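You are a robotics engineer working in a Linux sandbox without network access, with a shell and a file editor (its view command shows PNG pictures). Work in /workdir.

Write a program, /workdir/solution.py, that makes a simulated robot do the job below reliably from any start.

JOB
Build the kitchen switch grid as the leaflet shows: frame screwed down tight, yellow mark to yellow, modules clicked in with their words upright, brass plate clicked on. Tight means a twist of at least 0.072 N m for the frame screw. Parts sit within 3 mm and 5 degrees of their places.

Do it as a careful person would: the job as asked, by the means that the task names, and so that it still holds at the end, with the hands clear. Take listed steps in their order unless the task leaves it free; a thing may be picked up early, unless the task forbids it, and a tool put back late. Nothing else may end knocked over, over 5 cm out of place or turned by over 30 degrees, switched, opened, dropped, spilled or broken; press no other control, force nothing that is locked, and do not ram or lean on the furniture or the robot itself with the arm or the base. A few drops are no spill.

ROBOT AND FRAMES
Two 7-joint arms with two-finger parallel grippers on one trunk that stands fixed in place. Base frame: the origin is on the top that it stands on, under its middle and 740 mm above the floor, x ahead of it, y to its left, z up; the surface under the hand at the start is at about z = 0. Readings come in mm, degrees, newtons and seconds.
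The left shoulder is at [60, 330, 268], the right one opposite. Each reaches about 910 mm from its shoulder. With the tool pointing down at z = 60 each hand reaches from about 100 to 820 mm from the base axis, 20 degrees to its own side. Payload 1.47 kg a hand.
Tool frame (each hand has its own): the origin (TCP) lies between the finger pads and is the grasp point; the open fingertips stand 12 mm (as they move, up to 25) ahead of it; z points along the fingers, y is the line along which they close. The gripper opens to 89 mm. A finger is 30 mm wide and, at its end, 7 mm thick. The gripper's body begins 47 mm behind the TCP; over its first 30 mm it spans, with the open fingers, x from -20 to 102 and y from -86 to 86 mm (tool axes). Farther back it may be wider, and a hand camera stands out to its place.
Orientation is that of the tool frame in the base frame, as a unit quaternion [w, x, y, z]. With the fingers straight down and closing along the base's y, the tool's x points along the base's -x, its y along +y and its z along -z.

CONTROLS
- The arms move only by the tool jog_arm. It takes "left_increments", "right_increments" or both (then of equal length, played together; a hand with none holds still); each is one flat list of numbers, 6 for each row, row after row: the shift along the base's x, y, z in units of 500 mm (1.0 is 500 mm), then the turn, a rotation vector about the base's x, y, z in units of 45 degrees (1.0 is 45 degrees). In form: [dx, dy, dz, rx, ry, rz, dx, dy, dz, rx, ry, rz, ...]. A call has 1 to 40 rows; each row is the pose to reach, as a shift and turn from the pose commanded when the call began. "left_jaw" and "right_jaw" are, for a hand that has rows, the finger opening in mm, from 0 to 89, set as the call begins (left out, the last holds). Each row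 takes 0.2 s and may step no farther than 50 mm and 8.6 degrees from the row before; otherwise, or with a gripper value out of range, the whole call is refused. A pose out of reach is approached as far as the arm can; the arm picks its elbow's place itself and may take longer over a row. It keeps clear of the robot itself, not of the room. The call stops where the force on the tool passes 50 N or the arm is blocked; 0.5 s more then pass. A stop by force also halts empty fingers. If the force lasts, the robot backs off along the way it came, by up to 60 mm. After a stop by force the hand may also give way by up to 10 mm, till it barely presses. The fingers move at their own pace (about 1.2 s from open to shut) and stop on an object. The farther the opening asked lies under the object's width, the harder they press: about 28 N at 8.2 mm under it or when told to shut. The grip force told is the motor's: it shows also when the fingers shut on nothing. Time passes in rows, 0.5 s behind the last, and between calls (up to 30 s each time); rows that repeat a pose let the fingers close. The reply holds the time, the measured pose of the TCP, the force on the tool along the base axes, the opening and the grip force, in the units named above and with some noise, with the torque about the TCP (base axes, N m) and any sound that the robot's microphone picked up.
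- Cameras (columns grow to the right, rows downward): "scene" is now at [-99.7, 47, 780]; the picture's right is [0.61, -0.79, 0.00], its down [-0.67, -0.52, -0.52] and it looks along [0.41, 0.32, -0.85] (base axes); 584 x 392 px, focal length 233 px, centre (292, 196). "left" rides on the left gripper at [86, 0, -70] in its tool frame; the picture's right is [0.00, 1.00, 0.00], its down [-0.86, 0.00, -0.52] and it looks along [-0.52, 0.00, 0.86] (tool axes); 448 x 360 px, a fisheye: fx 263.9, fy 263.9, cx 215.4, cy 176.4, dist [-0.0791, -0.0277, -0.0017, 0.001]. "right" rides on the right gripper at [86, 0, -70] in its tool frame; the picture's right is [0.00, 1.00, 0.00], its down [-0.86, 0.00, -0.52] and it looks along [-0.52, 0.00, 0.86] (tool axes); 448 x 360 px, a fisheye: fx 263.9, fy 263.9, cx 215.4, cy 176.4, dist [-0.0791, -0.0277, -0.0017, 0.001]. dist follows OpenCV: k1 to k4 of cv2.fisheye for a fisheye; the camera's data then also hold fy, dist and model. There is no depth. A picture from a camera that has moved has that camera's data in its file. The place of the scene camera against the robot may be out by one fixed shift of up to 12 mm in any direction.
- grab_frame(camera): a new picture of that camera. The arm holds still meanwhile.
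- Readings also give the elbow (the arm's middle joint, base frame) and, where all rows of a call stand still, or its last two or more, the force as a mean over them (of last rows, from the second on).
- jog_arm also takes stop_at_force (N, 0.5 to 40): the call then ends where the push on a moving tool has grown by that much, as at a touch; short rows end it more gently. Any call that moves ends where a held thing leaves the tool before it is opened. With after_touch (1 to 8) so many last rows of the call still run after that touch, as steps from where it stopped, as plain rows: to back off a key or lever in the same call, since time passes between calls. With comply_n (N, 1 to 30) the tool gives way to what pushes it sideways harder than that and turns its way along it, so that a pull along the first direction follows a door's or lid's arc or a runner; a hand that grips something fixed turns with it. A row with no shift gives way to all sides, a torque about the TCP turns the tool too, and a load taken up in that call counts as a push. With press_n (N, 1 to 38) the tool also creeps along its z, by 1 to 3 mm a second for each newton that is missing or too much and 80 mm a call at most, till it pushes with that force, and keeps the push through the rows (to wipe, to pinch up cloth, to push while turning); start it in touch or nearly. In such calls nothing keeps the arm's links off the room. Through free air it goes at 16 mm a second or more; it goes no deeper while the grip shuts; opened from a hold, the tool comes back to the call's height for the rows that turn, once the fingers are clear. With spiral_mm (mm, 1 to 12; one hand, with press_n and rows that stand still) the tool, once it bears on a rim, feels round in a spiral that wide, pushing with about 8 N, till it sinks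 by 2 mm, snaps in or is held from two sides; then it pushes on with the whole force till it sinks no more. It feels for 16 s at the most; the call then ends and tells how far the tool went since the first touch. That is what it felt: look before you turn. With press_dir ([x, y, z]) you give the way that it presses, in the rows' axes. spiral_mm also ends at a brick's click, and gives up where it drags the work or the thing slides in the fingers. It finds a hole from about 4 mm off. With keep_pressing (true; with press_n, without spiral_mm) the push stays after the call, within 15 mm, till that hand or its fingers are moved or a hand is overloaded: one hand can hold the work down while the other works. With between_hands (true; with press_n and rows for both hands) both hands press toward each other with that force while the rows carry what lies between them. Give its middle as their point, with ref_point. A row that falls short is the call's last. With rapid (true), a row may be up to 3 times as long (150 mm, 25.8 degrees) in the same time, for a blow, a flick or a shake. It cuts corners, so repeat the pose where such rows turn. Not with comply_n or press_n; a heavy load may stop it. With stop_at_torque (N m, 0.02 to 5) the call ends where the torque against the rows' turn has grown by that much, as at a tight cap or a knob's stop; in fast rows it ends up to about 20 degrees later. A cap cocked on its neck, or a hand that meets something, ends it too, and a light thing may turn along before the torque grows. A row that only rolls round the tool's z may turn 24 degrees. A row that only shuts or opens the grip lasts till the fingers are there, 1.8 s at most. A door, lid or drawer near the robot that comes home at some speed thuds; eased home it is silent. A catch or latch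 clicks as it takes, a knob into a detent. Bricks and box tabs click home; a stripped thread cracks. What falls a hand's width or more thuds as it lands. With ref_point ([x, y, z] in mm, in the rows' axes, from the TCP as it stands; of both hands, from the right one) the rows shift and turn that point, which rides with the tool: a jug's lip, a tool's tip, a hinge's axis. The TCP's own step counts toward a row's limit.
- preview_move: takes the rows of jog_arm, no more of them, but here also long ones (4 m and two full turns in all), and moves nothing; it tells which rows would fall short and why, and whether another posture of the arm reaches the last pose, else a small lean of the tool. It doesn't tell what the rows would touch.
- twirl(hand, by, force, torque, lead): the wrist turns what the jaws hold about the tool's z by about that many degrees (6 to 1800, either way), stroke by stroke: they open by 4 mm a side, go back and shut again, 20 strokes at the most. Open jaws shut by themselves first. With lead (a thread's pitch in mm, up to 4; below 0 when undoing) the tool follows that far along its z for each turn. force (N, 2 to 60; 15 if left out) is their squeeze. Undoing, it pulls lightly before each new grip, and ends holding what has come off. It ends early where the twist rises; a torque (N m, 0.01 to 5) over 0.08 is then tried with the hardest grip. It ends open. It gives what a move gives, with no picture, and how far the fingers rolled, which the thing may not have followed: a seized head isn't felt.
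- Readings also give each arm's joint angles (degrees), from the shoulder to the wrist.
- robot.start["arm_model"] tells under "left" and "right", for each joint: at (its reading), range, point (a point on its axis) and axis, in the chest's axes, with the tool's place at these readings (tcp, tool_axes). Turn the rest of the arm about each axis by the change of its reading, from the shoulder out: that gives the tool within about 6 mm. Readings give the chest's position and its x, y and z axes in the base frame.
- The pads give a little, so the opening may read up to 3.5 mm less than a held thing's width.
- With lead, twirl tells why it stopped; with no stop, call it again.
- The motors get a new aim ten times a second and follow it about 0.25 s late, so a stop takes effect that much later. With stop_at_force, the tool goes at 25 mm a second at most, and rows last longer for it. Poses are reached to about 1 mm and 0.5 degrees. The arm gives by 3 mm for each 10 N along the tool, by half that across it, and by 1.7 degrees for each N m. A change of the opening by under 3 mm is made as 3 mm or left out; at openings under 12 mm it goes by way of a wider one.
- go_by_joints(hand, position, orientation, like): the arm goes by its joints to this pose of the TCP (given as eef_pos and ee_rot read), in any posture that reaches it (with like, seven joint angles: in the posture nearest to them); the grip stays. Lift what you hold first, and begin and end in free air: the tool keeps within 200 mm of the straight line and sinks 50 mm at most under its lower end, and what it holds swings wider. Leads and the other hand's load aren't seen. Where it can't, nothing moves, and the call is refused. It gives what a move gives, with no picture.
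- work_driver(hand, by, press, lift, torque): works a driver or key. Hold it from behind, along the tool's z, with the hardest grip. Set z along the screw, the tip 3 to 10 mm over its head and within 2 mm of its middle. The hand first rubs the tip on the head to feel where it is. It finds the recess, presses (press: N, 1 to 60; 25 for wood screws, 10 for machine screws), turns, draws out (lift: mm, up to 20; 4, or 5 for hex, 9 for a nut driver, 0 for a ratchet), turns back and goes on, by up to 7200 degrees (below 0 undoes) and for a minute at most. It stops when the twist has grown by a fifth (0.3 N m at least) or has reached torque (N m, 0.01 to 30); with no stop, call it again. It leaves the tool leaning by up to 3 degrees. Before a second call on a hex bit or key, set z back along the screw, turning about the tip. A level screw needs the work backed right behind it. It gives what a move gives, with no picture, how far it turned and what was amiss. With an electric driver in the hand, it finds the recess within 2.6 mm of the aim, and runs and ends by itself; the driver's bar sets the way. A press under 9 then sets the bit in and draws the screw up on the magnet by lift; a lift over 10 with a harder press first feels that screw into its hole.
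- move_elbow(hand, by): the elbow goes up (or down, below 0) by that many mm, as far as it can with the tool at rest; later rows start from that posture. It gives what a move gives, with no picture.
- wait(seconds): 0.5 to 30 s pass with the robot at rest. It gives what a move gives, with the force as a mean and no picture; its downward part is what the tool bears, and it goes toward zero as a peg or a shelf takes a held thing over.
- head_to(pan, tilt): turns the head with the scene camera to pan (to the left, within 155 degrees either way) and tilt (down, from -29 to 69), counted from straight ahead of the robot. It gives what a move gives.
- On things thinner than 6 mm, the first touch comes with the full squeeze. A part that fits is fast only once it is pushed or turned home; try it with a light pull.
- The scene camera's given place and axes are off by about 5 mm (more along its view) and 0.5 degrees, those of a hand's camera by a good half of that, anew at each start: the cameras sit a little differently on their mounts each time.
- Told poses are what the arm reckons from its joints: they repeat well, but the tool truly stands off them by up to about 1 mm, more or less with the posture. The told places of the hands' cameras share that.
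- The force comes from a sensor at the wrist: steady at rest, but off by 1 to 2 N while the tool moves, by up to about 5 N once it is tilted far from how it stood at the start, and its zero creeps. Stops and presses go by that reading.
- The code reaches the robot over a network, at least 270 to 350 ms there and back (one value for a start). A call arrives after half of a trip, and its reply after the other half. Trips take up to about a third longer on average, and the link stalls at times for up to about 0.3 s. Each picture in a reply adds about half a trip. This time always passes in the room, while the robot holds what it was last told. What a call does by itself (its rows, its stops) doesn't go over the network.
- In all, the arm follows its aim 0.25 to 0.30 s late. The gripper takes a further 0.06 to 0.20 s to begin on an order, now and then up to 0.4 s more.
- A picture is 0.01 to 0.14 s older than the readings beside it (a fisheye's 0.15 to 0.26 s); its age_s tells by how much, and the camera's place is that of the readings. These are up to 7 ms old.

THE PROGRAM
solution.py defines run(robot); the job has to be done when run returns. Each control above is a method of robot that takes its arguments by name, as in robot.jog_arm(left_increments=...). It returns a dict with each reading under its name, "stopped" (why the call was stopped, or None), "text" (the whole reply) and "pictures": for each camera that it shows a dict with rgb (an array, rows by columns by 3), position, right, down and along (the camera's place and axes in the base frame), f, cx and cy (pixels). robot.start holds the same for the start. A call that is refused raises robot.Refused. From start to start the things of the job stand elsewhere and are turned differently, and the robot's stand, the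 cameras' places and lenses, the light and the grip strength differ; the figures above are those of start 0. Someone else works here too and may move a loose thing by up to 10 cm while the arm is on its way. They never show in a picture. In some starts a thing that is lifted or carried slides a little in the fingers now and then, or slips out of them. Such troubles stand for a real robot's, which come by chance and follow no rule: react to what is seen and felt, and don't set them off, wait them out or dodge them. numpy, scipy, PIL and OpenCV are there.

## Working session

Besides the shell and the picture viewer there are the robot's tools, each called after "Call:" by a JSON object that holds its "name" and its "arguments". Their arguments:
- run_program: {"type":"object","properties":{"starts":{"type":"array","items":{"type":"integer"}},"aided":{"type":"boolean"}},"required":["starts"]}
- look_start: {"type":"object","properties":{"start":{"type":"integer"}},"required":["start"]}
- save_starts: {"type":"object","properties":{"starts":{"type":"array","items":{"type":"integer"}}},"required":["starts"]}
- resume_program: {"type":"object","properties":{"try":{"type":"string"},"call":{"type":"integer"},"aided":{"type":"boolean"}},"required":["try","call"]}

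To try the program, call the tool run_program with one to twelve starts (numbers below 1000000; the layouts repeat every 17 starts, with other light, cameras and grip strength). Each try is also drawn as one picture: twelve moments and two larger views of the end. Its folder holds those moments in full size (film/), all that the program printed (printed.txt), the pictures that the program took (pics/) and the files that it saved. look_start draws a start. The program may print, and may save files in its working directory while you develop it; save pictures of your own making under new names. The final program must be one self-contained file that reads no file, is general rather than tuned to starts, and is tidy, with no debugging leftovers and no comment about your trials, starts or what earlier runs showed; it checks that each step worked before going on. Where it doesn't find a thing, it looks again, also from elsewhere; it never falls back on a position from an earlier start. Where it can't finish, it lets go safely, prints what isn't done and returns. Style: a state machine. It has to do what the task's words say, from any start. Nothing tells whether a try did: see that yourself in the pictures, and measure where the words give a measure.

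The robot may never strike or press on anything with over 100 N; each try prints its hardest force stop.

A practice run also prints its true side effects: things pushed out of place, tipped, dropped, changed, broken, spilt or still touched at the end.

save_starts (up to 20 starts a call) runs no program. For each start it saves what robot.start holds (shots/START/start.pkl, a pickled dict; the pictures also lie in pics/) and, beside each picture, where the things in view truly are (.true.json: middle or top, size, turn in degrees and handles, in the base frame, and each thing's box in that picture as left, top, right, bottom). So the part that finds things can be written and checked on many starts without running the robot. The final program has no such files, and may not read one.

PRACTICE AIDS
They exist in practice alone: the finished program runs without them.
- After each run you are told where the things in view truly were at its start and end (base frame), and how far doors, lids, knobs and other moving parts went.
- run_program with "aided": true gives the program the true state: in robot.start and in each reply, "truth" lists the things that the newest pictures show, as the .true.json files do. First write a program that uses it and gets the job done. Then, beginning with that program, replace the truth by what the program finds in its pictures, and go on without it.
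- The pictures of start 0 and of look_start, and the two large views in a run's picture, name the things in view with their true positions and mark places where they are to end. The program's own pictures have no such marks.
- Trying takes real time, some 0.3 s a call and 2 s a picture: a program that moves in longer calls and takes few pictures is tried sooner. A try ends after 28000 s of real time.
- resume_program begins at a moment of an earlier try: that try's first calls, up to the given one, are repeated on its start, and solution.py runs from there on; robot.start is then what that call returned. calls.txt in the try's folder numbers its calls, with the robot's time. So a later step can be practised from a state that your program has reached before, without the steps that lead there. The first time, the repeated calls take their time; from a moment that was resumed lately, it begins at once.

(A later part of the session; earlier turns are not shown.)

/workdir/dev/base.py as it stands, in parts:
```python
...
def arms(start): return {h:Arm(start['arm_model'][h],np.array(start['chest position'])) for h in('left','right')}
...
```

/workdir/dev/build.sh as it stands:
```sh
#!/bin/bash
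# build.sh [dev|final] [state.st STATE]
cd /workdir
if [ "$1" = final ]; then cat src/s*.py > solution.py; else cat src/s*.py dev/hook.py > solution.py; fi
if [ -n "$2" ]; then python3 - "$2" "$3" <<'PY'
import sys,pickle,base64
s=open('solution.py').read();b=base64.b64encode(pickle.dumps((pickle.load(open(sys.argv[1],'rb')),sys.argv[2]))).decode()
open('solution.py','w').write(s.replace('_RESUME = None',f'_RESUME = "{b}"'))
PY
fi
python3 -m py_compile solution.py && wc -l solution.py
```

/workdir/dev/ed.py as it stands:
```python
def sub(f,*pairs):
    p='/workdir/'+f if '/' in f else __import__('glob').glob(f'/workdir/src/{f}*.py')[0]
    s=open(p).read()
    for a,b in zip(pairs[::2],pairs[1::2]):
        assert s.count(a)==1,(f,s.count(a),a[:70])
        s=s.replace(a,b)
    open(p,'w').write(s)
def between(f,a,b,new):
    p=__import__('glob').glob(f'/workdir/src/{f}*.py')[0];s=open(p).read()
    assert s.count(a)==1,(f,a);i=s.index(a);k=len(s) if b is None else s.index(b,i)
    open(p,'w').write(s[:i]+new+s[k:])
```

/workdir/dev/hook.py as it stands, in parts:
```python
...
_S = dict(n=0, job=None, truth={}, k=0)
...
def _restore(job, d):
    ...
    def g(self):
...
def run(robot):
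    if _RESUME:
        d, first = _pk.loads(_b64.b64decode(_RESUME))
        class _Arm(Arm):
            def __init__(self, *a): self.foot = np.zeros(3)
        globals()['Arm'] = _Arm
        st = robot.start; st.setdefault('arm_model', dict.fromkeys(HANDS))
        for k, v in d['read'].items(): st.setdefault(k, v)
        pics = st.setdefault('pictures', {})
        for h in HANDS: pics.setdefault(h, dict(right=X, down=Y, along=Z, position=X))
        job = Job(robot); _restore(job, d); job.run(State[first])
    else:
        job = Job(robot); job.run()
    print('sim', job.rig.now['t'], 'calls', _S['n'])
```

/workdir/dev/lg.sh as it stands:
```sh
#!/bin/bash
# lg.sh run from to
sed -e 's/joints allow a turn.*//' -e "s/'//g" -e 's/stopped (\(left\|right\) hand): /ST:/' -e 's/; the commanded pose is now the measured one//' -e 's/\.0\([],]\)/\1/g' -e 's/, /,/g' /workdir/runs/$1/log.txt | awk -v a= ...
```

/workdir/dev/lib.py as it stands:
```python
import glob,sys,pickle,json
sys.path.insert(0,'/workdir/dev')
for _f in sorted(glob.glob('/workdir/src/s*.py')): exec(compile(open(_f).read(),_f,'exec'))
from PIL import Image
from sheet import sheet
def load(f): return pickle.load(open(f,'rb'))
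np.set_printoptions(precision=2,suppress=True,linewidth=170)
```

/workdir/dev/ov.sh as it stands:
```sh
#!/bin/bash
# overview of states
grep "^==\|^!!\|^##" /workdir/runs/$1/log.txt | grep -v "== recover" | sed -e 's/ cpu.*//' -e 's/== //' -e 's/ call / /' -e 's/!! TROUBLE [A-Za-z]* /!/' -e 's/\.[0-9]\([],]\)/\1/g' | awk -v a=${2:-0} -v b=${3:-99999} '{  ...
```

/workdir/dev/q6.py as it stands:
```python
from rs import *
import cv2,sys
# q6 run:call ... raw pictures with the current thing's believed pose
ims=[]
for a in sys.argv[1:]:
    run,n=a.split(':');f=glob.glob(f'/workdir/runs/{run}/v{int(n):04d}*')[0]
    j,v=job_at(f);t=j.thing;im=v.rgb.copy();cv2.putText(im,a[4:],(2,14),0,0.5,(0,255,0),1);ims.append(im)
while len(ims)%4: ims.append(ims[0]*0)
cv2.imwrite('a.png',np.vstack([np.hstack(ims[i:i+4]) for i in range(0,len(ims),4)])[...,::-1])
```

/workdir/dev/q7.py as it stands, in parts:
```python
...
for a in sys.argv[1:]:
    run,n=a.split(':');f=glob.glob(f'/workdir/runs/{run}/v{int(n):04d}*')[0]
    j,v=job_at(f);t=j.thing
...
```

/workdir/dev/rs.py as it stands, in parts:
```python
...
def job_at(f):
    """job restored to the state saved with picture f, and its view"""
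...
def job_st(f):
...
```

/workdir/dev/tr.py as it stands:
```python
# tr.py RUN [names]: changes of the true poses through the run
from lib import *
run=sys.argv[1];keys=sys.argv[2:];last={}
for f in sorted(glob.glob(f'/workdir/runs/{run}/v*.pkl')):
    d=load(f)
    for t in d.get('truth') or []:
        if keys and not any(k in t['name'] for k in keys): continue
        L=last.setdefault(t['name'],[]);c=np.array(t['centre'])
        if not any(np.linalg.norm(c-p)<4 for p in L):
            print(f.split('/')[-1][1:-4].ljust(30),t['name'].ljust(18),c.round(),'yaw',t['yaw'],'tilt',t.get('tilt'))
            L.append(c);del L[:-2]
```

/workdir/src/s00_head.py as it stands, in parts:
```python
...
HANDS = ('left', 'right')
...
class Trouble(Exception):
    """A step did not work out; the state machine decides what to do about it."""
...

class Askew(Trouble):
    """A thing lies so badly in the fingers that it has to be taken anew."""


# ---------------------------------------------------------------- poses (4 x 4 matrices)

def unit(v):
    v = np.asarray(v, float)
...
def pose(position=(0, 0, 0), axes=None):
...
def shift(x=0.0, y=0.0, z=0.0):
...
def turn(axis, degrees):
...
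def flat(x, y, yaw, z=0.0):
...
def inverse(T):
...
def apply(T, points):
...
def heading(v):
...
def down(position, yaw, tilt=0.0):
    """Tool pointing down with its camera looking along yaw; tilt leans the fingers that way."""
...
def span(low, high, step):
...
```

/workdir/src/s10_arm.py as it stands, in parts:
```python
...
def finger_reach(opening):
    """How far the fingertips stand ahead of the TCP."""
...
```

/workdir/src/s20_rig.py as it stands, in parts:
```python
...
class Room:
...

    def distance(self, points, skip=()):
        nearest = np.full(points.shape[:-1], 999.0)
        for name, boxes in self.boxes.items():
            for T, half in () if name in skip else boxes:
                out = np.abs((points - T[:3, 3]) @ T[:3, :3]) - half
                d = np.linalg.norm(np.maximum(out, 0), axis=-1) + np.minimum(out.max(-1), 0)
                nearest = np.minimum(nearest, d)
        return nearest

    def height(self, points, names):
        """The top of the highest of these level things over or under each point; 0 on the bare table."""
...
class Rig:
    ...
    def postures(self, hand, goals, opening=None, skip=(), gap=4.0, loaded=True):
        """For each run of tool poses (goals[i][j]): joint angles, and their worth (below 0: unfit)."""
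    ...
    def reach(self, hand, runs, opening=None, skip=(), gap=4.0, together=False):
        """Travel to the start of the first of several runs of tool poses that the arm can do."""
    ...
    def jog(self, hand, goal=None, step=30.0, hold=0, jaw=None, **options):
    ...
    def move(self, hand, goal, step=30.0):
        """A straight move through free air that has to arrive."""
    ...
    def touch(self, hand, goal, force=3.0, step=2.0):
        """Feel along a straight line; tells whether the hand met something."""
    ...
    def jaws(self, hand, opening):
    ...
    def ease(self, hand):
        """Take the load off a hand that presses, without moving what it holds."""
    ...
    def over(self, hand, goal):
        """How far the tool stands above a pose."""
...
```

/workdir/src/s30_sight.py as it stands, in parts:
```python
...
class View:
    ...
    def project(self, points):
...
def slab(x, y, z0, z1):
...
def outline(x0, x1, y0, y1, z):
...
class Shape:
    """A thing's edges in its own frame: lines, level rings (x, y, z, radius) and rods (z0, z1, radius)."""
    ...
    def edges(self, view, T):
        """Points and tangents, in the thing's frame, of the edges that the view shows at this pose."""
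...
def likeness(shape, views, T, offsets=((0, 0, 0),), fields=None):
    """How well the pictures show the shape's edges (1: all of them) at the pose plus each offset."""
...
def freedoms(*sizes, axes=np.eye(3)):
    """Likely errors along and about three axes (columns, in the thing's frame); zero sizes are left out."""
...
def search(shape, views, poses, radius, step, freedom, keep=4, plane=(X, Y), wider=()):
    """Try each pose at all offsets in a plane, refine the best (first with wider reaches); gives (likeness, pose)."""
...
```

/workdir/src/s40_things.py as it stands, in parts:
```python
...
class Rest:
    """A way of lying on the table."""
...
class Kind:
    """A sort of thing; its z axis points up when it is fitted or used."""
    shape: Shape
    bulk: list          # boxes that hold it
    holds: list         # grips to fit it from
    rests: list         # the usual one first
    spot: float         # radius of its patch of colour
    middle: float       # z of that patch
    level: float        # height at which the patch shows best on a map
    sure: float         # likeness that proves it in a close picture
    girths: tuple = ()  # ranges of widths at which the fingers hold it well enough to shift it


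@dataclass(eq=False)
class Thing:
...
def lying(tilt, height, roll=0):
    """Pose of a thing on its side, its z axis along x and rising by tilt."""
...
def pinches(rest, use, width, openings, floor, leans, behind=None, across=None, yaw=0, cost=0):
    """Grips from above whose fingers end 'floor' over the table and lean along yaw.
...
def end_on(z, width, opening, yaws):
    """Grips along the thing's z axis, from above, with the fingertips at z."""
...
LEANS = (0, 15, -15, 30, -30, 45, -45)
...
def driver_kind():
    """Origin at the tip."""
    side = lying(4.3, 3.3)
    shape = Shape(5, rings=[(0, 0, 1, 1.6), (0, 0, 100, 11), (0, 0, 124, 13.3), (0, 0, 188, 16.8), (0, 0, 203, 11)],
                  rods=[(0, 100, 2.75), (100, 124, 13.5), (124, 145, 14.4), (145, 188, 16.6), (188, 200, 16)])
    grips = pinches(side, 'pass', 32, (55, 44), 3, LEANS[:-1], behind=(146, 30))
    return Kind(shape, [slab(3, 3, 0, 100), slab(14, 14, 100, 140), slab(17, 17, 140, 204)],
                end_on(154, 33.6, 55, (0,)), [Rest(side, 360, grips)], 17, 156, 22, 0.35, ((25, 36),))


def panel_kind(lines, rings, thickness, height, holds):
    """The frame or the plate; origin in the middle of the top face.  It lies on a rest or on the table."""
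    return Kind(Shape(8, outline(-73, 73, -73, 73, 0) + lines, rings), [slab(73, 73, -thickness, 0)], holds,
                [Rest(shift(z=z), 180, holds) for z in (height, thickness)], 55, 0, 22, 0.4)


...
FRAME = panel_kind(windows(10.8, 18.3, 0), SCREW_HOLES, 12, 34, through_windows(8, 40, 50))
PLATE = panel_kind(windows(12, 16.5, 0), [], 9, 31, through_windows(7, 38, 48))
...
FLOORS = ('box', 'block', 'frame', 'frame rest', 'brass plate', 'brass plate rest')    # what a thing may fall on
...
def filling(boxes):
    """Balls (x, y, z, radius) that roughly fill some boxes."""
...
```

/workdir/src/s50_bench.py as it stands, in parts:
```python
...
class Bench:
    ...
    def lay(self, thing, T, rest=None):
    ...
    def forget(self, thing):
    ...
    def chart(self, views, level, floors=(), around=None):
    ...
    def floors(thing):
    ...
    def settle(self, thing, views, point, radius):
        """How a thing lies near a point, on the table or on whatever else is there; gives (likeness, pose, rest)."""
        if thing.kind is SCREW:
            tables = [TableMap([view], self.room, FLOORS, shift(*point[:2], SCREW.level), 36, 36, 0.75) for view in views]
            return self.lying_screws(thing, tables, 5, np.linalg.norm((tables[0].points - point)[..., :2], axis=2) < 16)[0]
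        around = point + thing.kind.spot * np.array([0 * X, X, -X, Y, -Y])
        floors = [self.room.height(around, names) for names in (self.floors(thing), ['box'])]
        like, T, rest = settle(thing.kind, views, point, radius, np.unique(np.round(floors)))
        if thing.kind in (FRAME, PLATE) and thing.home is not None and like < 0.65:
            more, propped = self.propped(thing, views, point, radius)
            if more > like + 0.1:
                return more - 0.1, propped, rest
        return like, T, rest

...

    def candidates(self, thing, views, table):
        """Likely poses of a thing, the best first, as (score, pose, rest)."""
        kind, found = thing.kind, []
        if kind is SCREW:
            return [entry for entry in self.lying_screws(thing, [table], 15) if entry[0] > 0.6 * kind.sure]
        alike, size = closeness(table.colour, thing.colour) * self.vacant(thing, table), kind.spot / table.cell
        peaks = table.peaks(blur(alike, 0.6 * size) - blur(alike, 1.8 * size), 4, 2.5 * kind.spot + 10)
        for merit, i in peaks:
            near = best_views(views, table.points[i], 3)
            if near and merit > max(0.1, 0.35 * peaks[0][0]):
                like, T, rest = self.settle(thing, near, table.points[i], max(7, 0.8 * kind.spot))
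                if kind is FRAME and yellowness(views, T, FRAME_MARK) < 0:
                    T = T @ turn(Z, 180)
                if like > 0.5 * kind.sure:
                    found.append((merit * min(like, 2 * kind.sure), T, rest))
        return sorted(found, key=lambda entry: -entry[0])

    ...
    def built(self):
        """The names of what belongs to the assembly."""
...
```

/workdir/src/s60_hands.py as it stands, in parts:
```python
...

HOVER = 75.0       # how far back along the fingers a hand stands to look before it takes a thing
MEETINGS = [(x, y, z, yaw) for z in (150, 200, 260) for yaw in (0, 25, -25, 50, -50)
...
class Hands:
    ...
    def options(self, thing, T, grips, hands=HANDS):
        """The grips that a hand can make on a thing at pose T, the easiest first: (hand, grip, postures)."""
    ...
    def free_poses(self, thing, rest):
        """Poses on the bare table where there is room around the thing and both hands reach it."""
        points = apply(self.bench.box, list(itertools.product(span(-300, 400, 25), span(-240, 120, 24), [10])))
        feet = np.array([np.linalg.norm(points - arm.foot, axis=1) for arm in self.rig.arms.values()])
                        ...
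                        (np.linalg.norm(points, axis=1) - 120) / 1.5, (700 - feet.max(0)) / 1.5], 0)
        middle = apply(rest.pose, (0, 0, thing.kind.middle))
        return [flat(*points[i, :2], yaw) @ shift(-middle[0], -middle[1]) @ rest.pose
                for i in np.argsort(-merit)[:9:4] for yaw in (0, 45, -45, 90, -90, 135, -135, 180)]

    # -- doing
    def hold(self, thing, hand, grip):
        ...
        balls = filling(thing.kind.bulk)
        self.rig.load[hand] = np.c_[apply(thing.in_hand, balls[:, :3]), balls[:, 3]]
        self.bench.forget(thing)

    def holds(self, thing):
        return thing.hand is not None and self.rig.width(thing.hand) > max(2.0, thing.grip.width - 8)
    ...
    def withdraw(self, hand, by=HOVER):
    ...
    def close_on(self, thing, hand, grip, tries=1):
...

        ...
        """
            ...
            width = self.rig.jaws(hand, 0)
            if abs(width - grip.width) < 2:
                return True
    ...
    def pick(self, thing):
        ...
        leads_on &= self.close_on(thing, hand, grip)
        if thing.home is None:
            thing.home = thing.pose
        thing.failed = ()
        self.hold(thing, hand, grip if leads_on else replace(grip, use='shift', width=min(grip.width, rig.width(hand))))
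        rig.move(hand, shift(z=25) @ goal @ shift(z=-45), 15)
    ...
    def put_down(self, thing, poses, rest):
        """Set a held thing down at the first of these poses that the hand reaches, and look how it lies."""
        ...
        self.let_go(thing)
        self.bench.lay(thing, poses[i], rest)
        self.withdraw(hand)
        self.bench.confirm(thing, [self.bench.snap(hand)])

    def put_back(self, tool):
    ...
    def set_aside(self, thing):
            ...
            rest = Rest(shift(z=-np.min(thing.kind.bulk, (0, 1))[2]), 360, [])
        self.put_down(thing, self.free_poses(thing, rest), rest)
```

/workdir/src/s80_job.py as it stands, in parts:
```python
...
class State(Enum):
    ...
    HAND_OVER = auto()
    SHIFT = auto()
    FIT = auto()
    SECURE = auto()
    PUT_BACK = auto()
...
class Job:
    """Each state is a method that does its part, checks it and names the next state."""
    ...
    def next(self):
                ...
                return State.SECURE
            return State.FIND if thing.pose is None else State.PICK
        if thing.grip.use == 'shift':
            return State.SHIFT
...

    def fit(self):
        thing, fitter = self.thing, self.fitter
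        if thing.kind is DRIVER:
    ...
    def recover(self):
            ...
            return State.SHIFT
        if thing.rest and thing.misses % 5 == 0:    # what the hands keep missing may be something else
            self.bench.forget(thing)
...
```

```bash
cd /workdir/dev && cat > e37.py <<'E'
from ed import *
sub('s00','''class Askew(Trouble):
    """A thing lies so badly in the fingers that it has to be taken anew."""
''','''class Askew(Trouble):
    """A thing lies so badly in the fingers that it has to be taken anew."""


class HemmedIn(Trouble):
    """A thing lies where the fingers cannot get round it."""
''')
sub('s20','''    def distance(self, points, skip=()):
        nearest = np.full(points.shape[:-1], 999.0)
        for name, boxes in self.boxes.items():
            for T, half in () if name in skip else boxes:
''','''    def distance(self, points, skip=(), above=0.0):
        """How far each point is from the nearest box that reaches above some height."""
        nearest = np.full(points.shape[:-1], 999.0)
        for name, boxes in self.boxes.items():
            for T, half in boxes:
                if name in skip or T[2, 3] + np.abs(T[2, :3]) @ half < above:
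                    continue
''')
sub('s40','''    girths: tuple = ()  # ranges of widths at which the fingers hold it well enough to shift it
''','''    girths: tuple = ()  # ranges of widths at which the fingers hold it well enough to shift it
    slack: float = 2.0  # by how much a planned grip's width may be off
    falls: tuple = ()   # orientations in which it may lean on something
''','''    grips = pinches(side, 'pass', 32, (55, 44), 3, LEANS[:-1], behind=(146, 30))
''','''    grips = pinches(side, 'pass', 31, (55, 44), 3, LEANS[:-1], behind=(146, 30))
    for x in (150, 175):
        grips += pinches(side, 'shift', 31, (55, 42), 5, LEANS[:5], across=(x, 16), cost=10)
    falls = [turn(Z, yaw) @ lying(tilt, 0) for tilt in range(-45, 31, 15) for yaw in range(0, 360, 6)]
''','''end_on(154, 33.6, 55, (0,)), [Rest(side, 360, grips)], 17, 156, 22, 0.35, ((25, 36),))''',
'''end_on(154, 32.3, 55, (0,)), [Rest(side, 360, grips)], 17, 156, 22, 0.35, ((24, 36),), 3.5, falls)''',
'''    return Kind(Shape(8, outline(-73, 73, -73, 73, 0) + lines, rings), [slab(73, 73, -thickness, 0)], holds,
                [Rest(shift(z=z), 180, holds) for z in (height, thickness)], 55, 0, 22, 0.4)
''','''    tilts = [pose()] + [turn(turn(Z, way)[:3, 0], tilt) for tilt in (16, 32, 48) for way in range(0, 360, 45)]
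    return Kind(Shape(8, outline(-73, 73, -73, 73, 0) + lines, rings), [slab(73, 73, -thickness, 0)], holds,
                [Rest(shift(z=z), 180, holds) for z in (height, thickness)], 55, 0, 22, 0.4,
                falls=[tilt @ turn(Z, yaw) for tilt in tilts for yaw in range(0, 180, 10)])
''')
between('s50','''        if thing.kind in (FRAME, PLATE) and thing.home is not None and like < 0.65:''','''    def candidates(self''','''        if thing.kind.falls and thing.home is not None and like < thing.kind.sure + 0.25:
            more, propped = self.propped(thing, views, point, radius)
            if more > like + 0.1:
                like, T = more - 0.1, propped
        middle = apply(T, (0, 0, thing.kind.middle))
        mistaken = any(other is not thing and other.kind is thing.kind and other.pose is not None
                       and np.linalg.norm(other.last - middle) < 18 for other in self.things)
        return 0.0 if mistaken else like, T, rest

    def propped(self, thing, views, point, radius):
        """How a large thing lies if it has fallen onto or against something; gives (likeness, pose)."""
        kind, poses = thing.kind, []
        hull = [p for low, high in kind.bulk
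                for p in itertools.product(*(np.linspace(a, b, 2 + int(b - a) // 16) for a, b in zip(low, high)))]
        for fall in kind.falls:
            T = shift(*point[:2]) @ fall @ shift(z=-kind.middle)
            points = apply(T, hull)
            poses.append(shift(z=(self.room.height(points, self.floors(thing) + self.built()) - points[:, 2]).max()) @ T)
        return search(kind.shape, views, poses, radius, 5, freedoms(5, 5, 10, 8, 8, 5), 16, wider=(10, 8, 6))

''')
sub('s60','''        middle = apply(rest.pose, (0, 0, thing.kind.middle))
        return [flat(*points[i, :2], yaw) @ shift(-middle[0], -middle[1]) @ rest.pose
                for i in np.argsort(-merit)[:9:4] for yaw in (0, 45, -45, 90, -90, 135, -135, 180)]
''','''        middle, poses = apply(rest.pose, (0, 0, thing.kind.middle)), []
        for _ in range(8):
            merit[np.linalg.norm((points - thing.last)[:, :2], axis=1) < 30] = -999
            spot = points[merit.argmax()]
            merit[np.linalg.norm(points - spot, axis=1) < 45] = -999
            poses += [flat(*spot[:2], yaw) @ shift(-middle[0], -middle[1]) @ rest.pose
                      for yaw in (0, 45, -45, 90, -90, 135, -135, 180)]
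        return poses
''','''            merit[np.linalg.norm((points - thing.last)[:, :2], axis=1) < 30] = -999
''','','''        middle, poses = apply(rest.pose, (0, 0, thing.kind.middle)), []
''','''        merit[np.linalg.norm((points - thing.last)[:, :2], axis=1) < 30] = -999    # there it lay badly
        middle, poses = apply(rest.pose, (0, 0, thing.kind.middle)), []
''','abs(width - grip.width) < 2:','abs(width - grip.width) < thing.kind.slack:',
'''        self.bench.forget(thing)
        raise Trouble(f'no hand gets at the {thing.name}')
''','''        raise HemmedIn(f'no hand gets at the {thing.name}')
''','''        if thing.home is None:
            thing.home = thing.pose
        thing.failed = ()
''','''        thing.home, thing.failed = thing.pose if thing.home is None else thing.home, ()
''','''        self.bench.lay(thing, poses[i], rest)
        self.withdraw(hand)
''','''        self.bench.lay(thing, poses[i], rest)
        thing.misses = 0
        self.withdraw(hand)
''','''        self.put_down(thing, self.free_poses(thing, rest), rest)
''','''        poses = self.free_poses(thing, rest)
        if thing.kind in (FRAME, PLATE):
            poses = [thing.home @ turn(Z, yaw) for yaw in range(0, 360, 90)] + poses
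        self.put_down(thing, poses, rest)

    def rakes(self, thing, on_top):
        """For the freest ways out of where a thing lies: the runs of shut fingers from behind it or on top of it."""
        balls, room = filling(thing.kind.bulk), self.rig.room
        centres, radii = apply(thing.pose, balls[:, :3]), balls[:, 3]
        floor, top = room.height(thing.last, FLOORS), (centres[:, 2] + radii).max()
        yaws = heading(self.bench.box[:3, 0]) + span(0, 345, 15)
        ways = np.array([turn(Z, yaw)[:3, 0] for yaw in yaws])
        path = centres + np.outer(ways, RAKE * span(0.2, 1, 0.2)).reshape(-1, 3, 5).transpose(0, 2, 1)[:, :, None]
        gaps = (room.distance(path, (thing.name,), floor + 3) - radii).min(2)
        for i in np.argsort(-np.minimum(gaps, 30).sum(1), kind='stable')[:16]:
            if gaps[i].min() < -3:
                continue
            way, side = ways[i], np.cross(Z, ways[i])
            in_line = np.abs((centres - thing.last) @ side) < 15 + radii
            back = 0 if on_top else 19 + (radii - (centres - thing.last) @ way)[in_line].max()
            tips = thing.last * (1, 1, 0) + ((top if on_top else floor + 1) + finger_reach(0)) * Z - back * way
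            starts = [down(tips + aside * side, yaws[i] + yaw)
                      for aside in (0, 5, -5, 10, -10, 13, -13) for yaw in (90, -90, 0, 180)
                      if abs(aside) < 6 or yaw % 180]
            yield [[shift(z=60) @ T, T, pose((back + RAKE) / 2 * way) @ T, pose((back + RAKE) * way) @ T] for T in starts]

    def rake(self, thing):
        """Push or drag a thing that the fingers cannot get round out into the open."""
        rig = self.rig
        hands = sorted(HANDS, key=lambda hand: np.linalg.norm(rig.arms[hand].foot - thing.last))
        for on_top in (False, True) if thing.misses % 3 else (True, False):
            for runs, hand in itertools.product(self.rakes(thing, on_top), hands):
                if rig.postures(hand, runs, 0, (thing.name,), gap=1.0)[1].max() <= 0:
                    continue
                rig.jaws(hand, 0)
                _, start, _, end = runs[rig.reach(hand, runs, 0, (thing.name,), gap=1.0)]
                rig.move(hand, shift(z=30) @ start)
                rig.touch(hand, shift(z=-6) @ start, 2, 1.5)
                rig.jog(hand, shift(z=rig.over(hand, end)) @ end, 4, press_n=2, stop_at_force=10)
                rig.ease(hand)
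                self.withdraw(hand, 60)
                return
''','''HOVER = 75.0 ''','''RAKE = 60.0        # how far a thing that is hemmed in gets pushed
HOVER = 75.0 ''')
sub('s80','''    SHIFT = auto()
''','''    SHIFT = auto()
    RAKE = auto()
''','''            return State.FIND if thing.pose is None else State.PICK
''','''            if thing.pose is None:
                return State.FIND
            return State.RAKE if thing.misses % 5 == 3 else State.PICK
''','''    def fit(self):
''','''    def rake(self):
        thing = self.thing
        thing.home = thing.pose if thing.home is None else thing.home
        thing.misses += 1
        if thing.kind not in (FRAME, PLATE):
            self.hands.rake(thing)
        self.bench.forget(thing)
        return State.NEXT

    def fit(self):
''','''        if thing.rest and thing.misses % 5 == 0: ''','''        if isinstance(self.trouble, HemmedIn):
            return State.RAKE
        if thing.rest and thing.misses % 5 == 0: ''')
E
python3 e37.py && cat > q24.py <<'E'
from rs import *
import sys
j=job_st(glob.glob(f'/workdir/runs/{sys.argv[1]}/s{int(sys.argv[2]):04d}*')[0]);t=j.thing;H=j.hands;rig=j.rig
B=inverse(j.bench.box)
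print(t.name,apply(B,t.last).round(1))
for on_top in (False,True):
    t0=time.time()
    for runs in H.rakes(t,on_top):
        w=[rig.postures(h,runs,0,(t.name,),gap=1.0)[1] for h in HANDS]
        if max(x.max() for x in w)>0:
            i=np.max(w,0).argmax();print(on_top,'way',round(heading((B@runs[0][3]-B@runs[0][1])[:3,3])),'start',(B@runs[i][1])[:3,3].round(1),[(x>0).sum() for x in w])
    print(time.time()-t0)
E
python3 q24.py 033_start46 136; python3 q24.py 033_start52 190
```

```text
left screw [-125.3  -79.5    3.6]
False way -90 start [-138.3  -48.9   24.7] [np.int64(2), np.int64(2)]
False way 90 start [-138.3 -111.1   24.7] [np.int64(2), np.int64(2)]
4.585174083709717
True way -120 start [-136.6  -73.    32.9] [np.int64(2), np.int64(1)]
True way 120 start [-136.6  -86.    32.9] [np.int64(1), np.int64(2)]
True way -105 start [-137.9  -76.2   32.9] [np.int64(2), np.int64(2)]
True way 105 start [-137.9  -82.9   32.9] [np.int64(2), np.int64(2)]
True way -90 start [-138.3  -79.5   32.9] [np.int64(4), np.int64(4)]
True way 90 start [-138.3  -79.5   32.9] [np.int64(4), np.int64(4)]
4.5686163902282715
left screw [186.1  47.2   3.6]
2.4913477897644043
True way 0 start [186.1  42.2  32.9] [np.int64(2), np.int64(2)]
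2.5589709281921387
```

```bash
cd /workdir && python3 - <<'E'
s=open('dev/hook.py').read()
s=s.replace("""        job = Job(robot); _restore(job, d); job.run(State[first])
""","""        job = Job(robot); _restore(job, d)
        if first.endswith('!'):
            t0, nx = job.thing, job.next
            job.next = lambda: State.END if t0.hand and t0.grip.use != 'shift' and _S['n'] > 3 else nx()
        job.run(State[first.rstrip('!')])
""")
open('dev/hook.py','w').write(s)
E
dev/build.sh dev runs/033_start46/s0136_pick_leftscrew.st 'PICK!'; sed -n 134,138p runs/033_start46/calls.txt | cut -c1-150
```

```text
2211 solution.py
134 322.7 s grab_frame
135 326.6 s go_by_joints
136 326.9 s grab_frame
137 330.8 s wait
138 333.3 s go_by_joints
```

Call:
{"name": "resume_program", "arguments": {"try": "033_start46", "call": 136, "aided": true}}

```text
start 46: the program ran to its end; ended at 447 s after 44 calls; force stops 0; side effects: gs screw2 is still touched; picture: runs/034_start46/film.png
truly, at the start (base frame, mm): grid frame middle [252.0, 213.0, 28.0], turned -110.0 degrees; oven switch middle [397.0, -199.0, 13.0], turned -54.0 degrees; hob switch middle [215.0, -17.0, 13.0], turned 54.0 degrees; fridge switch middle [141.0, -67.0, 13.0], turned 71.0 degrees; neon indicator middle [231.0, -211.0, 13.0], turned 65.0 degrees; fuse module middle [196.0, -435.0, 12.0], turned -12.0 degrees; fuse module middle [486.0, 3.0, 12.0], turned -4.0 degrees; brass cover plate middle [491.0, 187.0, 27.0], turned -75.0 degrees; screw block middle [415.0, -265.0, 10.0], turned -90.0 degrees; leaflet middle [642.0, -143.0, 133.0], turned -91.0 degrees; batten rest middle [491.0, 187.0, 11.0], turned -75.0 degrees; batten rest middle [252.0, 213.0, 11.0],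 turned -110.0 degrees; cross screwdriver middle [364.0, -433.0, 15.0], turned -16.0 degrees
truly, at the end (base frame, mm): grid frame middle [340.0, -50.0, 56.0], turned -90.0 degrees; frame screw middle [512.0, -79.0, 3.0], turned -42.0 degrees; frame screw middle [364.0, 150.0, 73.0], turned 68.0 degrees; oven switch middle [397.0, -199.0, 13.0], turned -54.0 degrees; hob switch middle [215.0, -17.0, 13.0], turned 54.0 degrees; fridge switch middle [141.0, -67.0, 13.0], turned 71.0 degrees; neon indicator middle [231.0, -211.0, 13.0], turned 65.0 degrees; fuse module middle [196.0, -435.0, 12.0], turned -12.0 degrees; fuse module middle [486.0, 3.0, 12.0], turned -4.0 degrees; brass cover plate middle [491.0, 187.0, 27.0], turned -75.0 degrees; batten rest middle [251.0, 217.0, 11.0], turned -110.0 degrees; batten rest middle [491.0, 187.0, 11.0], turned -75.0 degrees; cross screwdriver middle [364.0, -433.0, 15.0], turned -16.0 degrees; screw block middle [415.0, -265.0, 10.0], turned -90.0 degrees; leaflet middle [642.0, -143.0, 133.0], turned -91.0 degrees
PICK: no hand gets at the left screw
Not done: left screw not fitted, right screw not fitted, oven switch not fitted, hob switch not fitted, fridge switch not fitted, neon not fitted, middle fuse not fitted, right fuse not fitted, brass plate not fitted, left screw not tight, right screw not tight
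sim 446.9 calls 44
```

```bash
cd /workdir && dev/lg.sh 034_start46 0 60 190
```

```text
== pick_leftscrew call 0 cpu 0
!! TROUBLE HemmedIn no hand gets at the left screw
== recover_leftscrew call 0 cpu 2
  1 t330 wait r {seconds: 0.5} [364.4,-504.3,294.7] F [-0.5,-0.2,-0.2] Tz 0.02 w 16.0  
== rake_leftscrew call 1 cpu 2
  2 t337 jog_a l {left_jaw: 0,d: [0,0,0,0,0,0]} [214.4,74.4,155.6] F [-0.3,0.2,-0.1] Tz 0.0 w 0.0  
  4 t345 jog_a l {d: [-0.9,0.6,-30.3,-0.2,-0.1,0]} [290.5,89.1,54.3] F [-0.6,0.2,-0.2] Tz 0.0 w 0.0  
  5 t350 jog_a l {stop_at_force: 2,d: [0,0,-36,0,0,0]} [291,88.5,24.5] F [-0.7,0.5,0.3] Tz 0.0 w 0.0 stopped in row 22 (left hand): the force on the tool changed by as much as was asked; the
  6 t356 jog_a l {press_n: 2,stop_at_force: 10,d: [-90.6,-0.3,0,0.3,-0.2,0.1]} [200.6,88,24.5] F [1.6,0.7,2.8] Tz -0.03 w 0.0  
  7 t357 jog_a l {d: [-0.2,0.2,60,0,0,0]} [199.8,89,83.8] F [-0.5,0.2,-0.3] Tz -0.01 w 0.0  
== find_leftscrew call 7 cpu 7
  9 snap left
  11 snap left
   settle 0.28 rest 0 [0,8.2,0] -115
  13 snap left
   settle 0.72 rest 0 [-3.8,2.2,0] 20
== pick_leftscrew call 13 cpu 10
  16 t385 jog_a r {right_jaw: 16,d: [0,0,0,0,0,0]} [218.3,65.1,98.7] F [-0.5,-0.1,-0.3] Tz 0.03 w 16.0  
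  17 preview every row is in reach
   grip right pass 4 16 lean 0 [230.6,69.4,3.5] True
  18 snap right
   settle 0.66 rest 0 [5.2,0.8,0] -170
  20 t395 jog_a r {right_jaw: 20,d: [0,0,0,0,0,0]} [216.7,66.3,98.8] F [-0.7,0.1,-0.4] Tz 0.02 w 19.9  
  21 preview every row is in reach
   grip right shift 4 20 lean 0 [235.9,70.1,3.5] False
  22 snap right
   settle 0.6 rest 0 [-0.8,1.5,0] -165
  23 t398 jog_a r {d: [-0.9,0.2,-39.7,0.2,-0.1,5]} [215.2,66.7,59.3] F [-0.7,0.3,-0.3] Tz 0.02 w 19.9  
  24 t402 jog_a r {stop_at_force: 3,d: [-0,-0,-27,0,0,0]} [215.8,67.1,32.4] F [-0.4,-0.1,-0.2] Tz 0.02 w 19.9  
  25 t405 jog_a r {stop_at_force: 2,d: [-0,-0,-11,0,0,0]} [215.8,67.3,25.3] F [-0.9,-0.3,0.3] Tz 0.02 w 19.9 stopped in row 9 (right hand): the force on the tool changed by as much as was as
  26 t407 jog_a r {right_jaw: 0,d: [0,0,0,0,0,0]} [215.8,67.3,25.3] F [-0.8,0,-0.3] Tz 0.02 w 9.2  
  27 t409 jog_a r {d: [0,-0.8,68.8,-0.3,-0.2,-0.2]} [215.4,65.9,93.8] F [-0.5,0,-0.4] Tz 0.02 w 9.2  
== shift_leftscrew call 27 cpu 16
  29 t415 jog_a r {d: [-0.8,-0.5,-55.1,-0,-0,0.1]} [382.8,148.8,38.8] F [-0.6,0.1,-0.2] Tz 0.01 w 9.2  
  30 t418 jog_a r {stop_at_force: 2.5,d: [0,0,-21,0,0,0]} [383,149.2,25.1] F [-0.6,0.2,0] Tz 0.02 w 9.2 stopped in row 12 (right hand): the force on the tool changed by as much as was asked;
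  31 t420 jog_a r {right_jaw: 20,d: [0,0,0,0,0,0]} [383,149.2,25] F [-0.7,0.1,-0.3] Tz 0.02 w 19.9  
  32 t422 jog_a r {d: [0,0,74.9,0,0,0]} [383.1,149.1,99.8] F [-0.8,-0.1,-0.3] Tz 0.01 w 19.9  
  33 snap right
   settle 0.83 rest 0 [0,0,0] 0
== pick_leftscrew call 33 cpu 16
  37 t434 jog_a l {left_jaw: 16,d: [0,0,0,0,0,0]} [350.7,149.8,99.2] F [0,0.4,-0.1] Tz 0.0 w 16.0  
  38 preview every row is in reach
   grip left pass 4 16 lean 0 [363.9,149.7,3.5] True
  39 snap left
   settle 0.83 rest 0 [0,0,0] 0
  40 t437 jog_a l {d: [0.1,0.4,-40,-0.2,-0,0.1]} [351.1,150.2,58.4] F [-0.1,0.4,-0.4] Tz 0.0 w 16.0  
  41 t440 jog_a l {stop_at_force: 3,d: [0,0,-27,0,0,0]} [350.4,149.8,31.9] F [-0.1,0.3,-0.4] Tz 0.01 w 16.0  
  42 t443 jog_a l {stop_at_force: 2,d: [0,0,-11,0,0,0]} [350.9,150,25.4] F [-0.1,0.2,-0.1] Tz 0.0 w 16.0 stopped in row 9 (left hand): the force on the tool changed by as much as was asked; 
  43 t445 jog_a l {left_jaw: 0,d: [0,0,0,0,0,0]} [350.8,150.1,25.3] F [-0.3,0.3,-0.3] Tz 0.0 w 4.0  
  44 t447 jog_a l {d: [-0.5,-0.3,68.7,0.3,0.1,-0.1]} [350.6,149.5,94.8] F [-0.3,0.3,-0.6] Tz -0.01 w 4.0  
```

```bash
cd /workdir/dev && ./ov.sh 033_start49 200 420 | cut -c1-700; cat > q25.py <<'E'
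from rs import *
import sys,cv2
ims=[]
for a in sys.argv[1:]:
    run,n=a.split(':');f=glob.glob(f'/workdir/runs/{run}/v{int(n):04d}*')[0]
    j,v=job_at(f);t=j.thing;b=j.bench;b.forget(t);t0=time.time()
    tab=b.chart([v],t.kind.level,b.floors(t),t.last*(1,1,0))
    c=b.candidates(t,[v],tab);im=cv2.resize(v.rgb,None,fx=1,fy=1)
    print(a,'last',t.last.round(),[(round(s,2),round(float(likeness(t.kind.shape,[v],T)[0]),2),apply(T,(0,0,t.kind.middle)).round().tolist(),round(float(np.degrees(np.arcsin(T[2,2]))))) for s,T,r in c],round(time.time()-t0,1))
    if c:
        T=c[0][1]
        for p in v.project(apply(T,t.kind.shape.edges(v,T)[0])): cv2.circle(im,tuple(np.int32(p+.5)),1,(0,255,0),-1)
        b.lay(t,T,c[0][2]);o=j.hands.options(t,T,t.rest.grips);print('   options',len(o),[(h,g.use,round(g.cost)) for h,g,_ in o[:3]])
    ims.append(im)
while len(ims)%4: ims.append(ims[0]*0)
cv2.imwrite('a.png',np.vstack([np.hstack(ims[i:i+4]) for i in range(0,len(ims),4)])[...,::-1])
E
ls ../runs/033_start49/v0[23]*find_screwd* | head -5;  python3 q25.py 033_start46:378 033_start46:417 033_start49:260 033_start49:286
```

```text
hand_over_rightscrew 202; fit_rightscrew 212; secure_rightscrew 223; pick_screwdriver 231; hand_over_screwdriver 239; fit_screwdriver 249; ## DROP screwdriver [365, 171, 250]; !DROP screwdriver; find_screwdriver 254; pick_screwdriver 260; !no hand gets at the screwdriver; find_screwdriver 265; pick_screwdriver 269; !no hand gets at the screwdriver; find_screwdriver 270; pick_screwdriver 274; !no hand gets at the screwdriver; find_screwdriver 275; pick_screwdriver 279; !no hand gets at the screwdriver; find_screwdriver 284; pick_screwdriver 332; !no hand gets at the screwdriver; find_screwdriver 337; pick_screwdriver 341; !no hand gets at the screwdriver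; find_screwdriver 342; pick_screwdrive
../runs/033_start49/v0256_find_screwdriver.pkl
../runs/033_start49/v0258_find_screwdriver.pkl
../runs/033_start49/v0260_find_screwdriver.pkl
../runs/033_start49/v0267_find_screwdriver.pkl
../runs/033_start49/v0269_find_screwdriver.pkl
033_start46:378 last [339. -84. 269.] [(np.float64(0.06), 0.3, [377.0, -88.0, 65.0], 4), (np.float64(0.04), 0.22, [302.0, -25.0, 65.0], 4)] 3.6
   options 0 []
033_start46:417 last [353.  93.  15.] [(np.float64(0.23), 0.58, [351.0, 89.0, 32.0], -32)] 1.0
   options 90 [('right', 'pass', 0), ('left', 'pass', 0), ('right', 'pass', 2)]
033_start49:260 last [330. 278.  77.] [(np.float64(0.16), 0.46, [331.0, 278.0, 77.0], 4)] 1.2
   options 104 [('left', 'pass', 0), ('right', 'pass', 0), ('left', 'pass', 2)]
033_start49:286 last [329. 284.  65.] [] 0.1
```

View /workdir/dev/a.png

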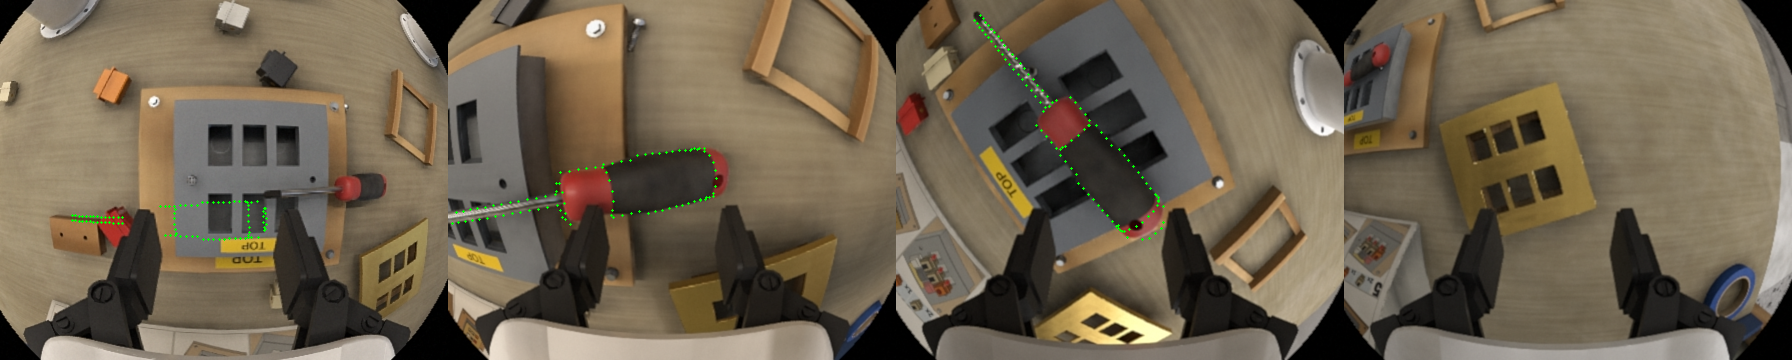

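```bash
cd /workdir && sed -i "s/t0.hand and t0.grip.use != 'shift' and/t0.hand and t0.grip.use == 'fit' and/" dev/hook.py && dev/build.sh dev runs/033_start46/s0375_find_screwdriver.st 'FIND!'
```

```text
2211 solution.py
```

Call:
{"name": "resume_program", "arguments": {"try": "033_start46", "call": 375, "aided": true}}

```text
start 46: the program ran to its end; ended at 2178 s after 651 calls; force stops 0; side effects: none; picture: runs/035_start46/film.png
truly, at the start (base frame, mm): grid frame middle [252.0, 213.0, 28.0], turned -110.0 degrees; oven switch middle [397.0, -199.0, 13.0], turned -54.0 degrees; hob switch middle [215.0, -17.0, 13.0], turned 54.0 degrees; fridge switch middle [141.0, -67.0, 13.0], turned 71.0 degrees; neon indicator middle [231.0, -211.0, 13.0], turned 65.0 degrees; fuse module middle [196.0, -435.0, 12.0], turned -12.0 degrees; fuse module middle [486.0, 3.0, 12.0], turned -4.0 degrees; brass cover plate middle [491.0, 187.0, 27.0], turned -75.0 degrees; screw block middle [415.0, -265.0, 10.0], turned -90.0 degrees; leaflet middle [642.0, -143.0, 133.0], turned -91.0 degrees; batten rest middle [491.0, 187.0, 11.0], turned -75.0 degrees; batten rest middle [252.0, 213.0, 11.0], turned -110.0 degrees; cross screwdriver middle [364.0, -433.0, 15.0], turned -16.0 degrees
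truly, at the end (base frame, mm): grid frame middle [340.0, -51.0, 56.0], turned -90.0 degrees; frame screw middle [469.0, -80.0, 3.0], turned 40.0 degrees; frame screw middle [261.0, 75.0, 3.0], turned -131.0 degrees; oven switch middle [397.0, -199.0, 13.0], turned -54.0 degrees; hob switch middle [215.0, -17.0, 13.0], turned 54.0 degrees; fridge switch middle [141.0, -67.0, 13.0], turned 71.0 degrees; neon indicator middle [231.0, -211.0, 13.0], turned 65.0 degrees; fuse module middle [196.0, -435.0, 12.0], turned -12.0 degrees; fuse module middle [486.0, 3.0, 12.0], turned -4.0 degrees; brass cover plate middle [491.0, 187.0, 27.0], turned -75.0 degrees; screw block middle [415.0, -265.0, 10.0], turned -90.0 degrees; batten rest middle [251.0, 217.0, 11.0], turned -110.0 degrees; masking tape middle [690.0, 530.0, 13.0], turned -90.0 degrees; batten rest middle [491.0, 187.0, 11.0], turned -75.0 degrees
PICK: the screwdriver looks different each time
PICK: the screwdriver looks different each time
PICK: the screwdriver looks different each time
PICK: the screwdriver looks different each time
PICK: the screwdriver looks different each time
PICK: the screwdriver looks different each time
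PICK: the screwdriver looks different each time
PICK: the screwdriver looks different each time
PICK: the screwdriver looks different each time
PICK: the screwdriver looks different each time
PICK: the screwdriver looks different each time
PICK: the screwdriver looks different each time
PICK: the screwdriver looks different each time
PICK: the screwdriver looks different each time
PICK: the screwdriver looks different each time
PICK: no hand gets at the screwdriver
Not done: oven switch not fitted, hob switch not fitted, fridge switch not fitted, neon not fitted, middle fuse not fitted, right fuse not fitted, brass plate not fitted, right screw not tight, screwdriver not put back
sim 2178.0 calls 588
```

```bash
cd /workdir && dev/ov.sh 035_start46; dev/lg.sh 035_start46 30 99 170 | tail -32; dev/build.sh dev runs/033_start52/s0268_find_rightscrew.st 'FIND!'
```

```text
find_screwdriver 0; pick_screwdriver 44; !the screwdriver looks different each time; pick_screwdriver 65; !the screwdriver looks different each time; pick_screwdriver 83; !the screwdriver looks different each time; rake_screwdriver 103; find_screwdriver 103; pick_screwdriver 107; !the screwdriver looks different each time; find_screwdriver 127; pick_screwdriver 201; !the screwdriver looks different each time; pick_screwdriver 221; !the screwdriver looks different each time; pick_screwdriver 241; !the screwdriver looks different each time; rake_screwdriver 262; find_screwdriver 262; pick_screwdriver 266; !the screwdriver looks different each time; find_screwdriver 286; pick_screwdriver 348; !the screwdriver looks different each time; pick_screwdriver 369; !the screwdriver looks different each time; pick_screwdriver 390; !the screwdriver looks different each time; rake_screwdriver 409; find_screwdriver 409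; pick_screwdriver 413; !the screwdriver looks different each time; find_screwdriver 435; pick_screwdriver 509; !the screwdriver looks different each time; pick_screwdriver 529; !the screwdriver looks different each time; pick_screwdriver 550; !the screwdriver looks different each time; rake_screwdriver 571; find_screwdriver 578; pick_screwdriver 582; !no hand gets at the screwdriver; give_up_screwdriver 587; clear_screwdriver 587; 
   grip right pass 31 55 lean 33 [342.5,94.6,28] True
  74 snap right
   settle 0.52 rest 0 [0.5,-3,-13] 96
  76 t1059 jog_a r {right_jaw: 55,d: [0,0,0,0,0,0]} [341.3,110.8,103.8] F [-1.2,0.8,-0.4] Tz 0.02 w 55.2  
  77 preview every row is in reach
   grip right shift 31 55 lean 0 [343.1,91.6,15] False
  78 snap right
   settle 0.44 rest 0 [-0.6,3.3,12.9] 95
  80 t1065 jog_a r {right_jaw: 55,d: [0,0,0,0,0,0]} [339,121.1,114.5] F [-1.2,0.1,-0.7] Tz 0.12 w 55.2  
  81 preview every row is in reach
   grip right pass 31 55 lean 33 [342.5,94.9,27.8] True
  82 snap right
   settle 0.42 rest 0 [-0.2,1.7,-12.9] 95
!! TROUBLE Trouble the screwdriver looks different each time
== recover_screwdriver call 82 cpu 39
  83 t1069 wait r {seconds: 0.5} [339,121.1,114.5] F [-1.2,0.1,-0.6] Tz 0.12 w 55.2  
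== pick_screwdriver call 83 cpu 39
  85 t1073 jog_a r {right_jaw: 55,d: [0,0,0,0,0,0]} [340.5,116,104.3] F [-1.4,0.6,-0.3] Tz 0.03 w 55.2  
  86 preview every row is in reach
   grip right shift 31 55 lean 0 [342.3,96.5,15] False
  87 snap right
   settle 0.53 rest 0 [-0,1.8,8.6] 95
  90 t1084 jog_a l {left_jaw: 55,d: [0,0,0,0,0,0]} [339.4,116.5,112.5] F [0.1,-0.3,-0.1] Tz 0.0 w 54.8  
  91 preview every row is in reach
   grip left pass 31 55 lean 27 [342.2,98.4,23.6] True
  92 snap left
   settle 0.51 rest 0 [0.6,-2.2,-8.6] 94
  95 t1094 jog_a r {right_jaw: 55,d: [0,0,0,0,0,0]} [342,115.3,104.2] F [-1,0.5,-0.6] Tz 0.02 w 55.2  
  96 preview every row is in reach
   grip right shift 31 55 lean 0 [342.8,96.1,15] False
  97 snap right
   settle 0.43 rest 0 [-0,-1.8,13.7] 95
2211 solution.py
```

Call:
{"name": "resume_program", "arguments": {"try": "033_start52", "call": 268, "aided": true}}

```text
start 52: the program ran to its end; ended at 757 s after 45 calls; force stops 0; side effects: gs screw1 is still touched; picture: runs/036_start52/film.png
truly, at the start (base frame, mm): grid frame middle [241.0, 287.0, 28.0], turned -120.0 degrees; oven switch middle [350.0, -153.0, 13.0], turned 166.0 degrees; hob switch middle [193.0, -143.0, 13.0], turned 61.0 degrees; fridge switch middle [274.0, -203.0, 13.0], turned 59.0 degrees; neon indicator middle [124.0, -232.0, 13.0], turned -4.0 degrees; fuse module middle [146.0, 70.0, 12.0], turned 107.0 degrees; fuse module middle [163.0, 138.0, 12.0], turned -167.0 degrees; brass cover plate middle [505.0, 286.0, 27.0], turned -80.0 degrees; screw block middle [415.0, -165.0, 10.0], turned -90.0 degrees; batten rest middle [241.0, 287.0, 11.0], turned -120.0 degrees; batten rest middle [505.0, 286.0, 11.0], turned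 -80.0 degrees; leaflet middle [655.0, -104.0, 133.0], turned -91.0 degrees; cross screwdriver middle [266.0, -390.0, 15.0], turned 17.0 degrees
truly, at the end (base frame, mm): grid frame middle [345.0, 198.0, 19.0], turned -95.0 degrees; frame screw middle [301.0, -104.0, 135.0], turned -111.0 degrees; frame screw middle [379.0, -147.0, 3.0], turned 48.0 degrees; oven switch middle [350.0, -153.0, 13.0], turned 166.0 degrees; hob switch middle [193.0, -143.0, 13.0], turned 61.0 degrees; fridge switch middle [274.0, -203.0, 13.0], turned 59.0 degrees; neon indicator middle [124.0, -232.0, 13.0], turned -4.0 degrees; fuse module middle [146.0, 70.0, 12.0], turned 107.0 degrees; fuse module middle [163.0, 138.0, 12.0], turned -167.0 degrees; brass cover plate middle [505.0, 286.0, 27.0], turned -80.0 degrees; screw block middle [415.0, -165.0, 10.0], turned -90.0 degrees; cross screwdriver middle [266.0, -390.0, 15.0], turned 17.0 degrees; leaflet middle [662.0, -99.0, 133.0], turned -92.0 degrees; batten rest middle [234.0, 293.0, 11.0], turned -124.0 degrees; batten rest middle [505.0, 286.0, 11.0], turned -80.0 degrees
PICK: the left hand was stopped: stopped in row 6 (left hand): the held thing left the tool; the commanded pose is now the measured one
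Not done: right screw not fitted, oven switch not fitted, hob switch not fitted, fridge switch not fitted, neon not fitted, middle fuse not fitted, right fuse not fitted, brass plate not fitted, right screw not tight
sim 757.0 calls 45
```

```bash
cd /workdir/dev && ./lg.sh 035_start46 568 590 170; python3 tr.py 035_start46 driver | tail -4; ls ../runs/035_start46/v058*; python3 q6.py 035_start46:74 035_start46:78 035_start46:580 035_start46:582
```

```text
  568 t2120 jog_a r {right_jaw: 55,d: [0,0,0,0,0,0]} [341,110,104] F [-0.5,0,0] Tz 0.03 w 55.2  
  569 preview every row is in reach
   grip right shift 31 55 lean 0 [342.8,91.2,15] False
  570 snap right
   settle 0.43 rest 0 [0,3.3,13.8] 95
!! TROUBLE Trouble the screwdriver looks different each time
== recover_screwdriver call 570 cpu 190
  571 t2123 wait r {seconds: 0.5} [341,110,104] F [-0.6,-0.1,0] Tz 0.03 w 55.2  
== rake_screwdriver call 571 cpu 190
  572 t2128 jog_a l {left_jaw: 0,d: [0,0,0,0,0,0]} [363.5,504.9,294.9] F [-0.1,0.5,-0.1] Tz 0.0 w 0.0  
  575 t2136 jog_a l {d: [0.6,0.3,-29.8,-0.3,-0,0]} [306,89.6,54.9] F [-0.1,0.5,-0.1] Tz 0.01 w 0.0  
  576 t2141 jog_a l {stop_at_force: 2,d: [0,0,-36,0,0,0]} [306,90.1,24.5] F [-0.1,0.4,0.1] Tz 0.01 w 0.0 stopped in row 22 (left hand): the force on the tool changed by a
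  577 t2146 jog_a l {press_n: 2,stop_at_force: 10,d: [93.5,24.8,0,0.3,-0.1,0]} [369.1,106.3,24.6] F [0.1,0.4,0.4] Tz 0.0 w 0.0 stopped in row 19 (left hand): the force on
  578 t2147 jog_a l {d: [-0,0.3,60,0,0,0]} [368,106.4,84.7] F [-0.2,0.3,-0.5] Tz 0.0 w 0.0  
== find_screwdriver call 578 cpu 192
  580 snap left
   settle 0.28 rest 0 [4,-9.1,105.8] 100
   settle 0.26 rest 0 [-7.1,-13.4,-18.9] 7
   settle 0.17 rest 0 [-8.8,-9.2,-18.9] -1
  582 snap left
   settle 0.4 rest 0 [-5.7,3,-112.8] 95
== pick_screwdriver call 582 cpu 196
  585 t2173 jog_a r {right_jaw: 44,d: [0,0,0,0,0,0]} [403.8,78.8,101.8] F [-0.7,-0.2,0.1] Tz 0.0 w 44.1  
  586 preview every row is in reach
   grip right pass 31 44 lean 15 [399.1,128.5,15] True
  587 snap right
   settle 0.38 rest 0 [2.7,-3.2,0] 96
!! TROUBLE HemmedIn no hand gets at the screwdriver
== give_up_screwdriver call 587 cpu 199
== clear_screwdriver call 587 cpu 199
0003_find_screwdriver          cross screwdriver  [346.  47.  57.] yaw -86.0 tilt 32
0580_find_screwdriver          cross screwdriver  [408.  58.  35.] yaw -84.0 tilt 8
../runs/035_start46/v0580_find_screwdriver.pkl
../runs/035_start46/v0582_find_screwdriver.pkl
../runs/035_start46/v0587_pick_screwdriver.pkl
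```

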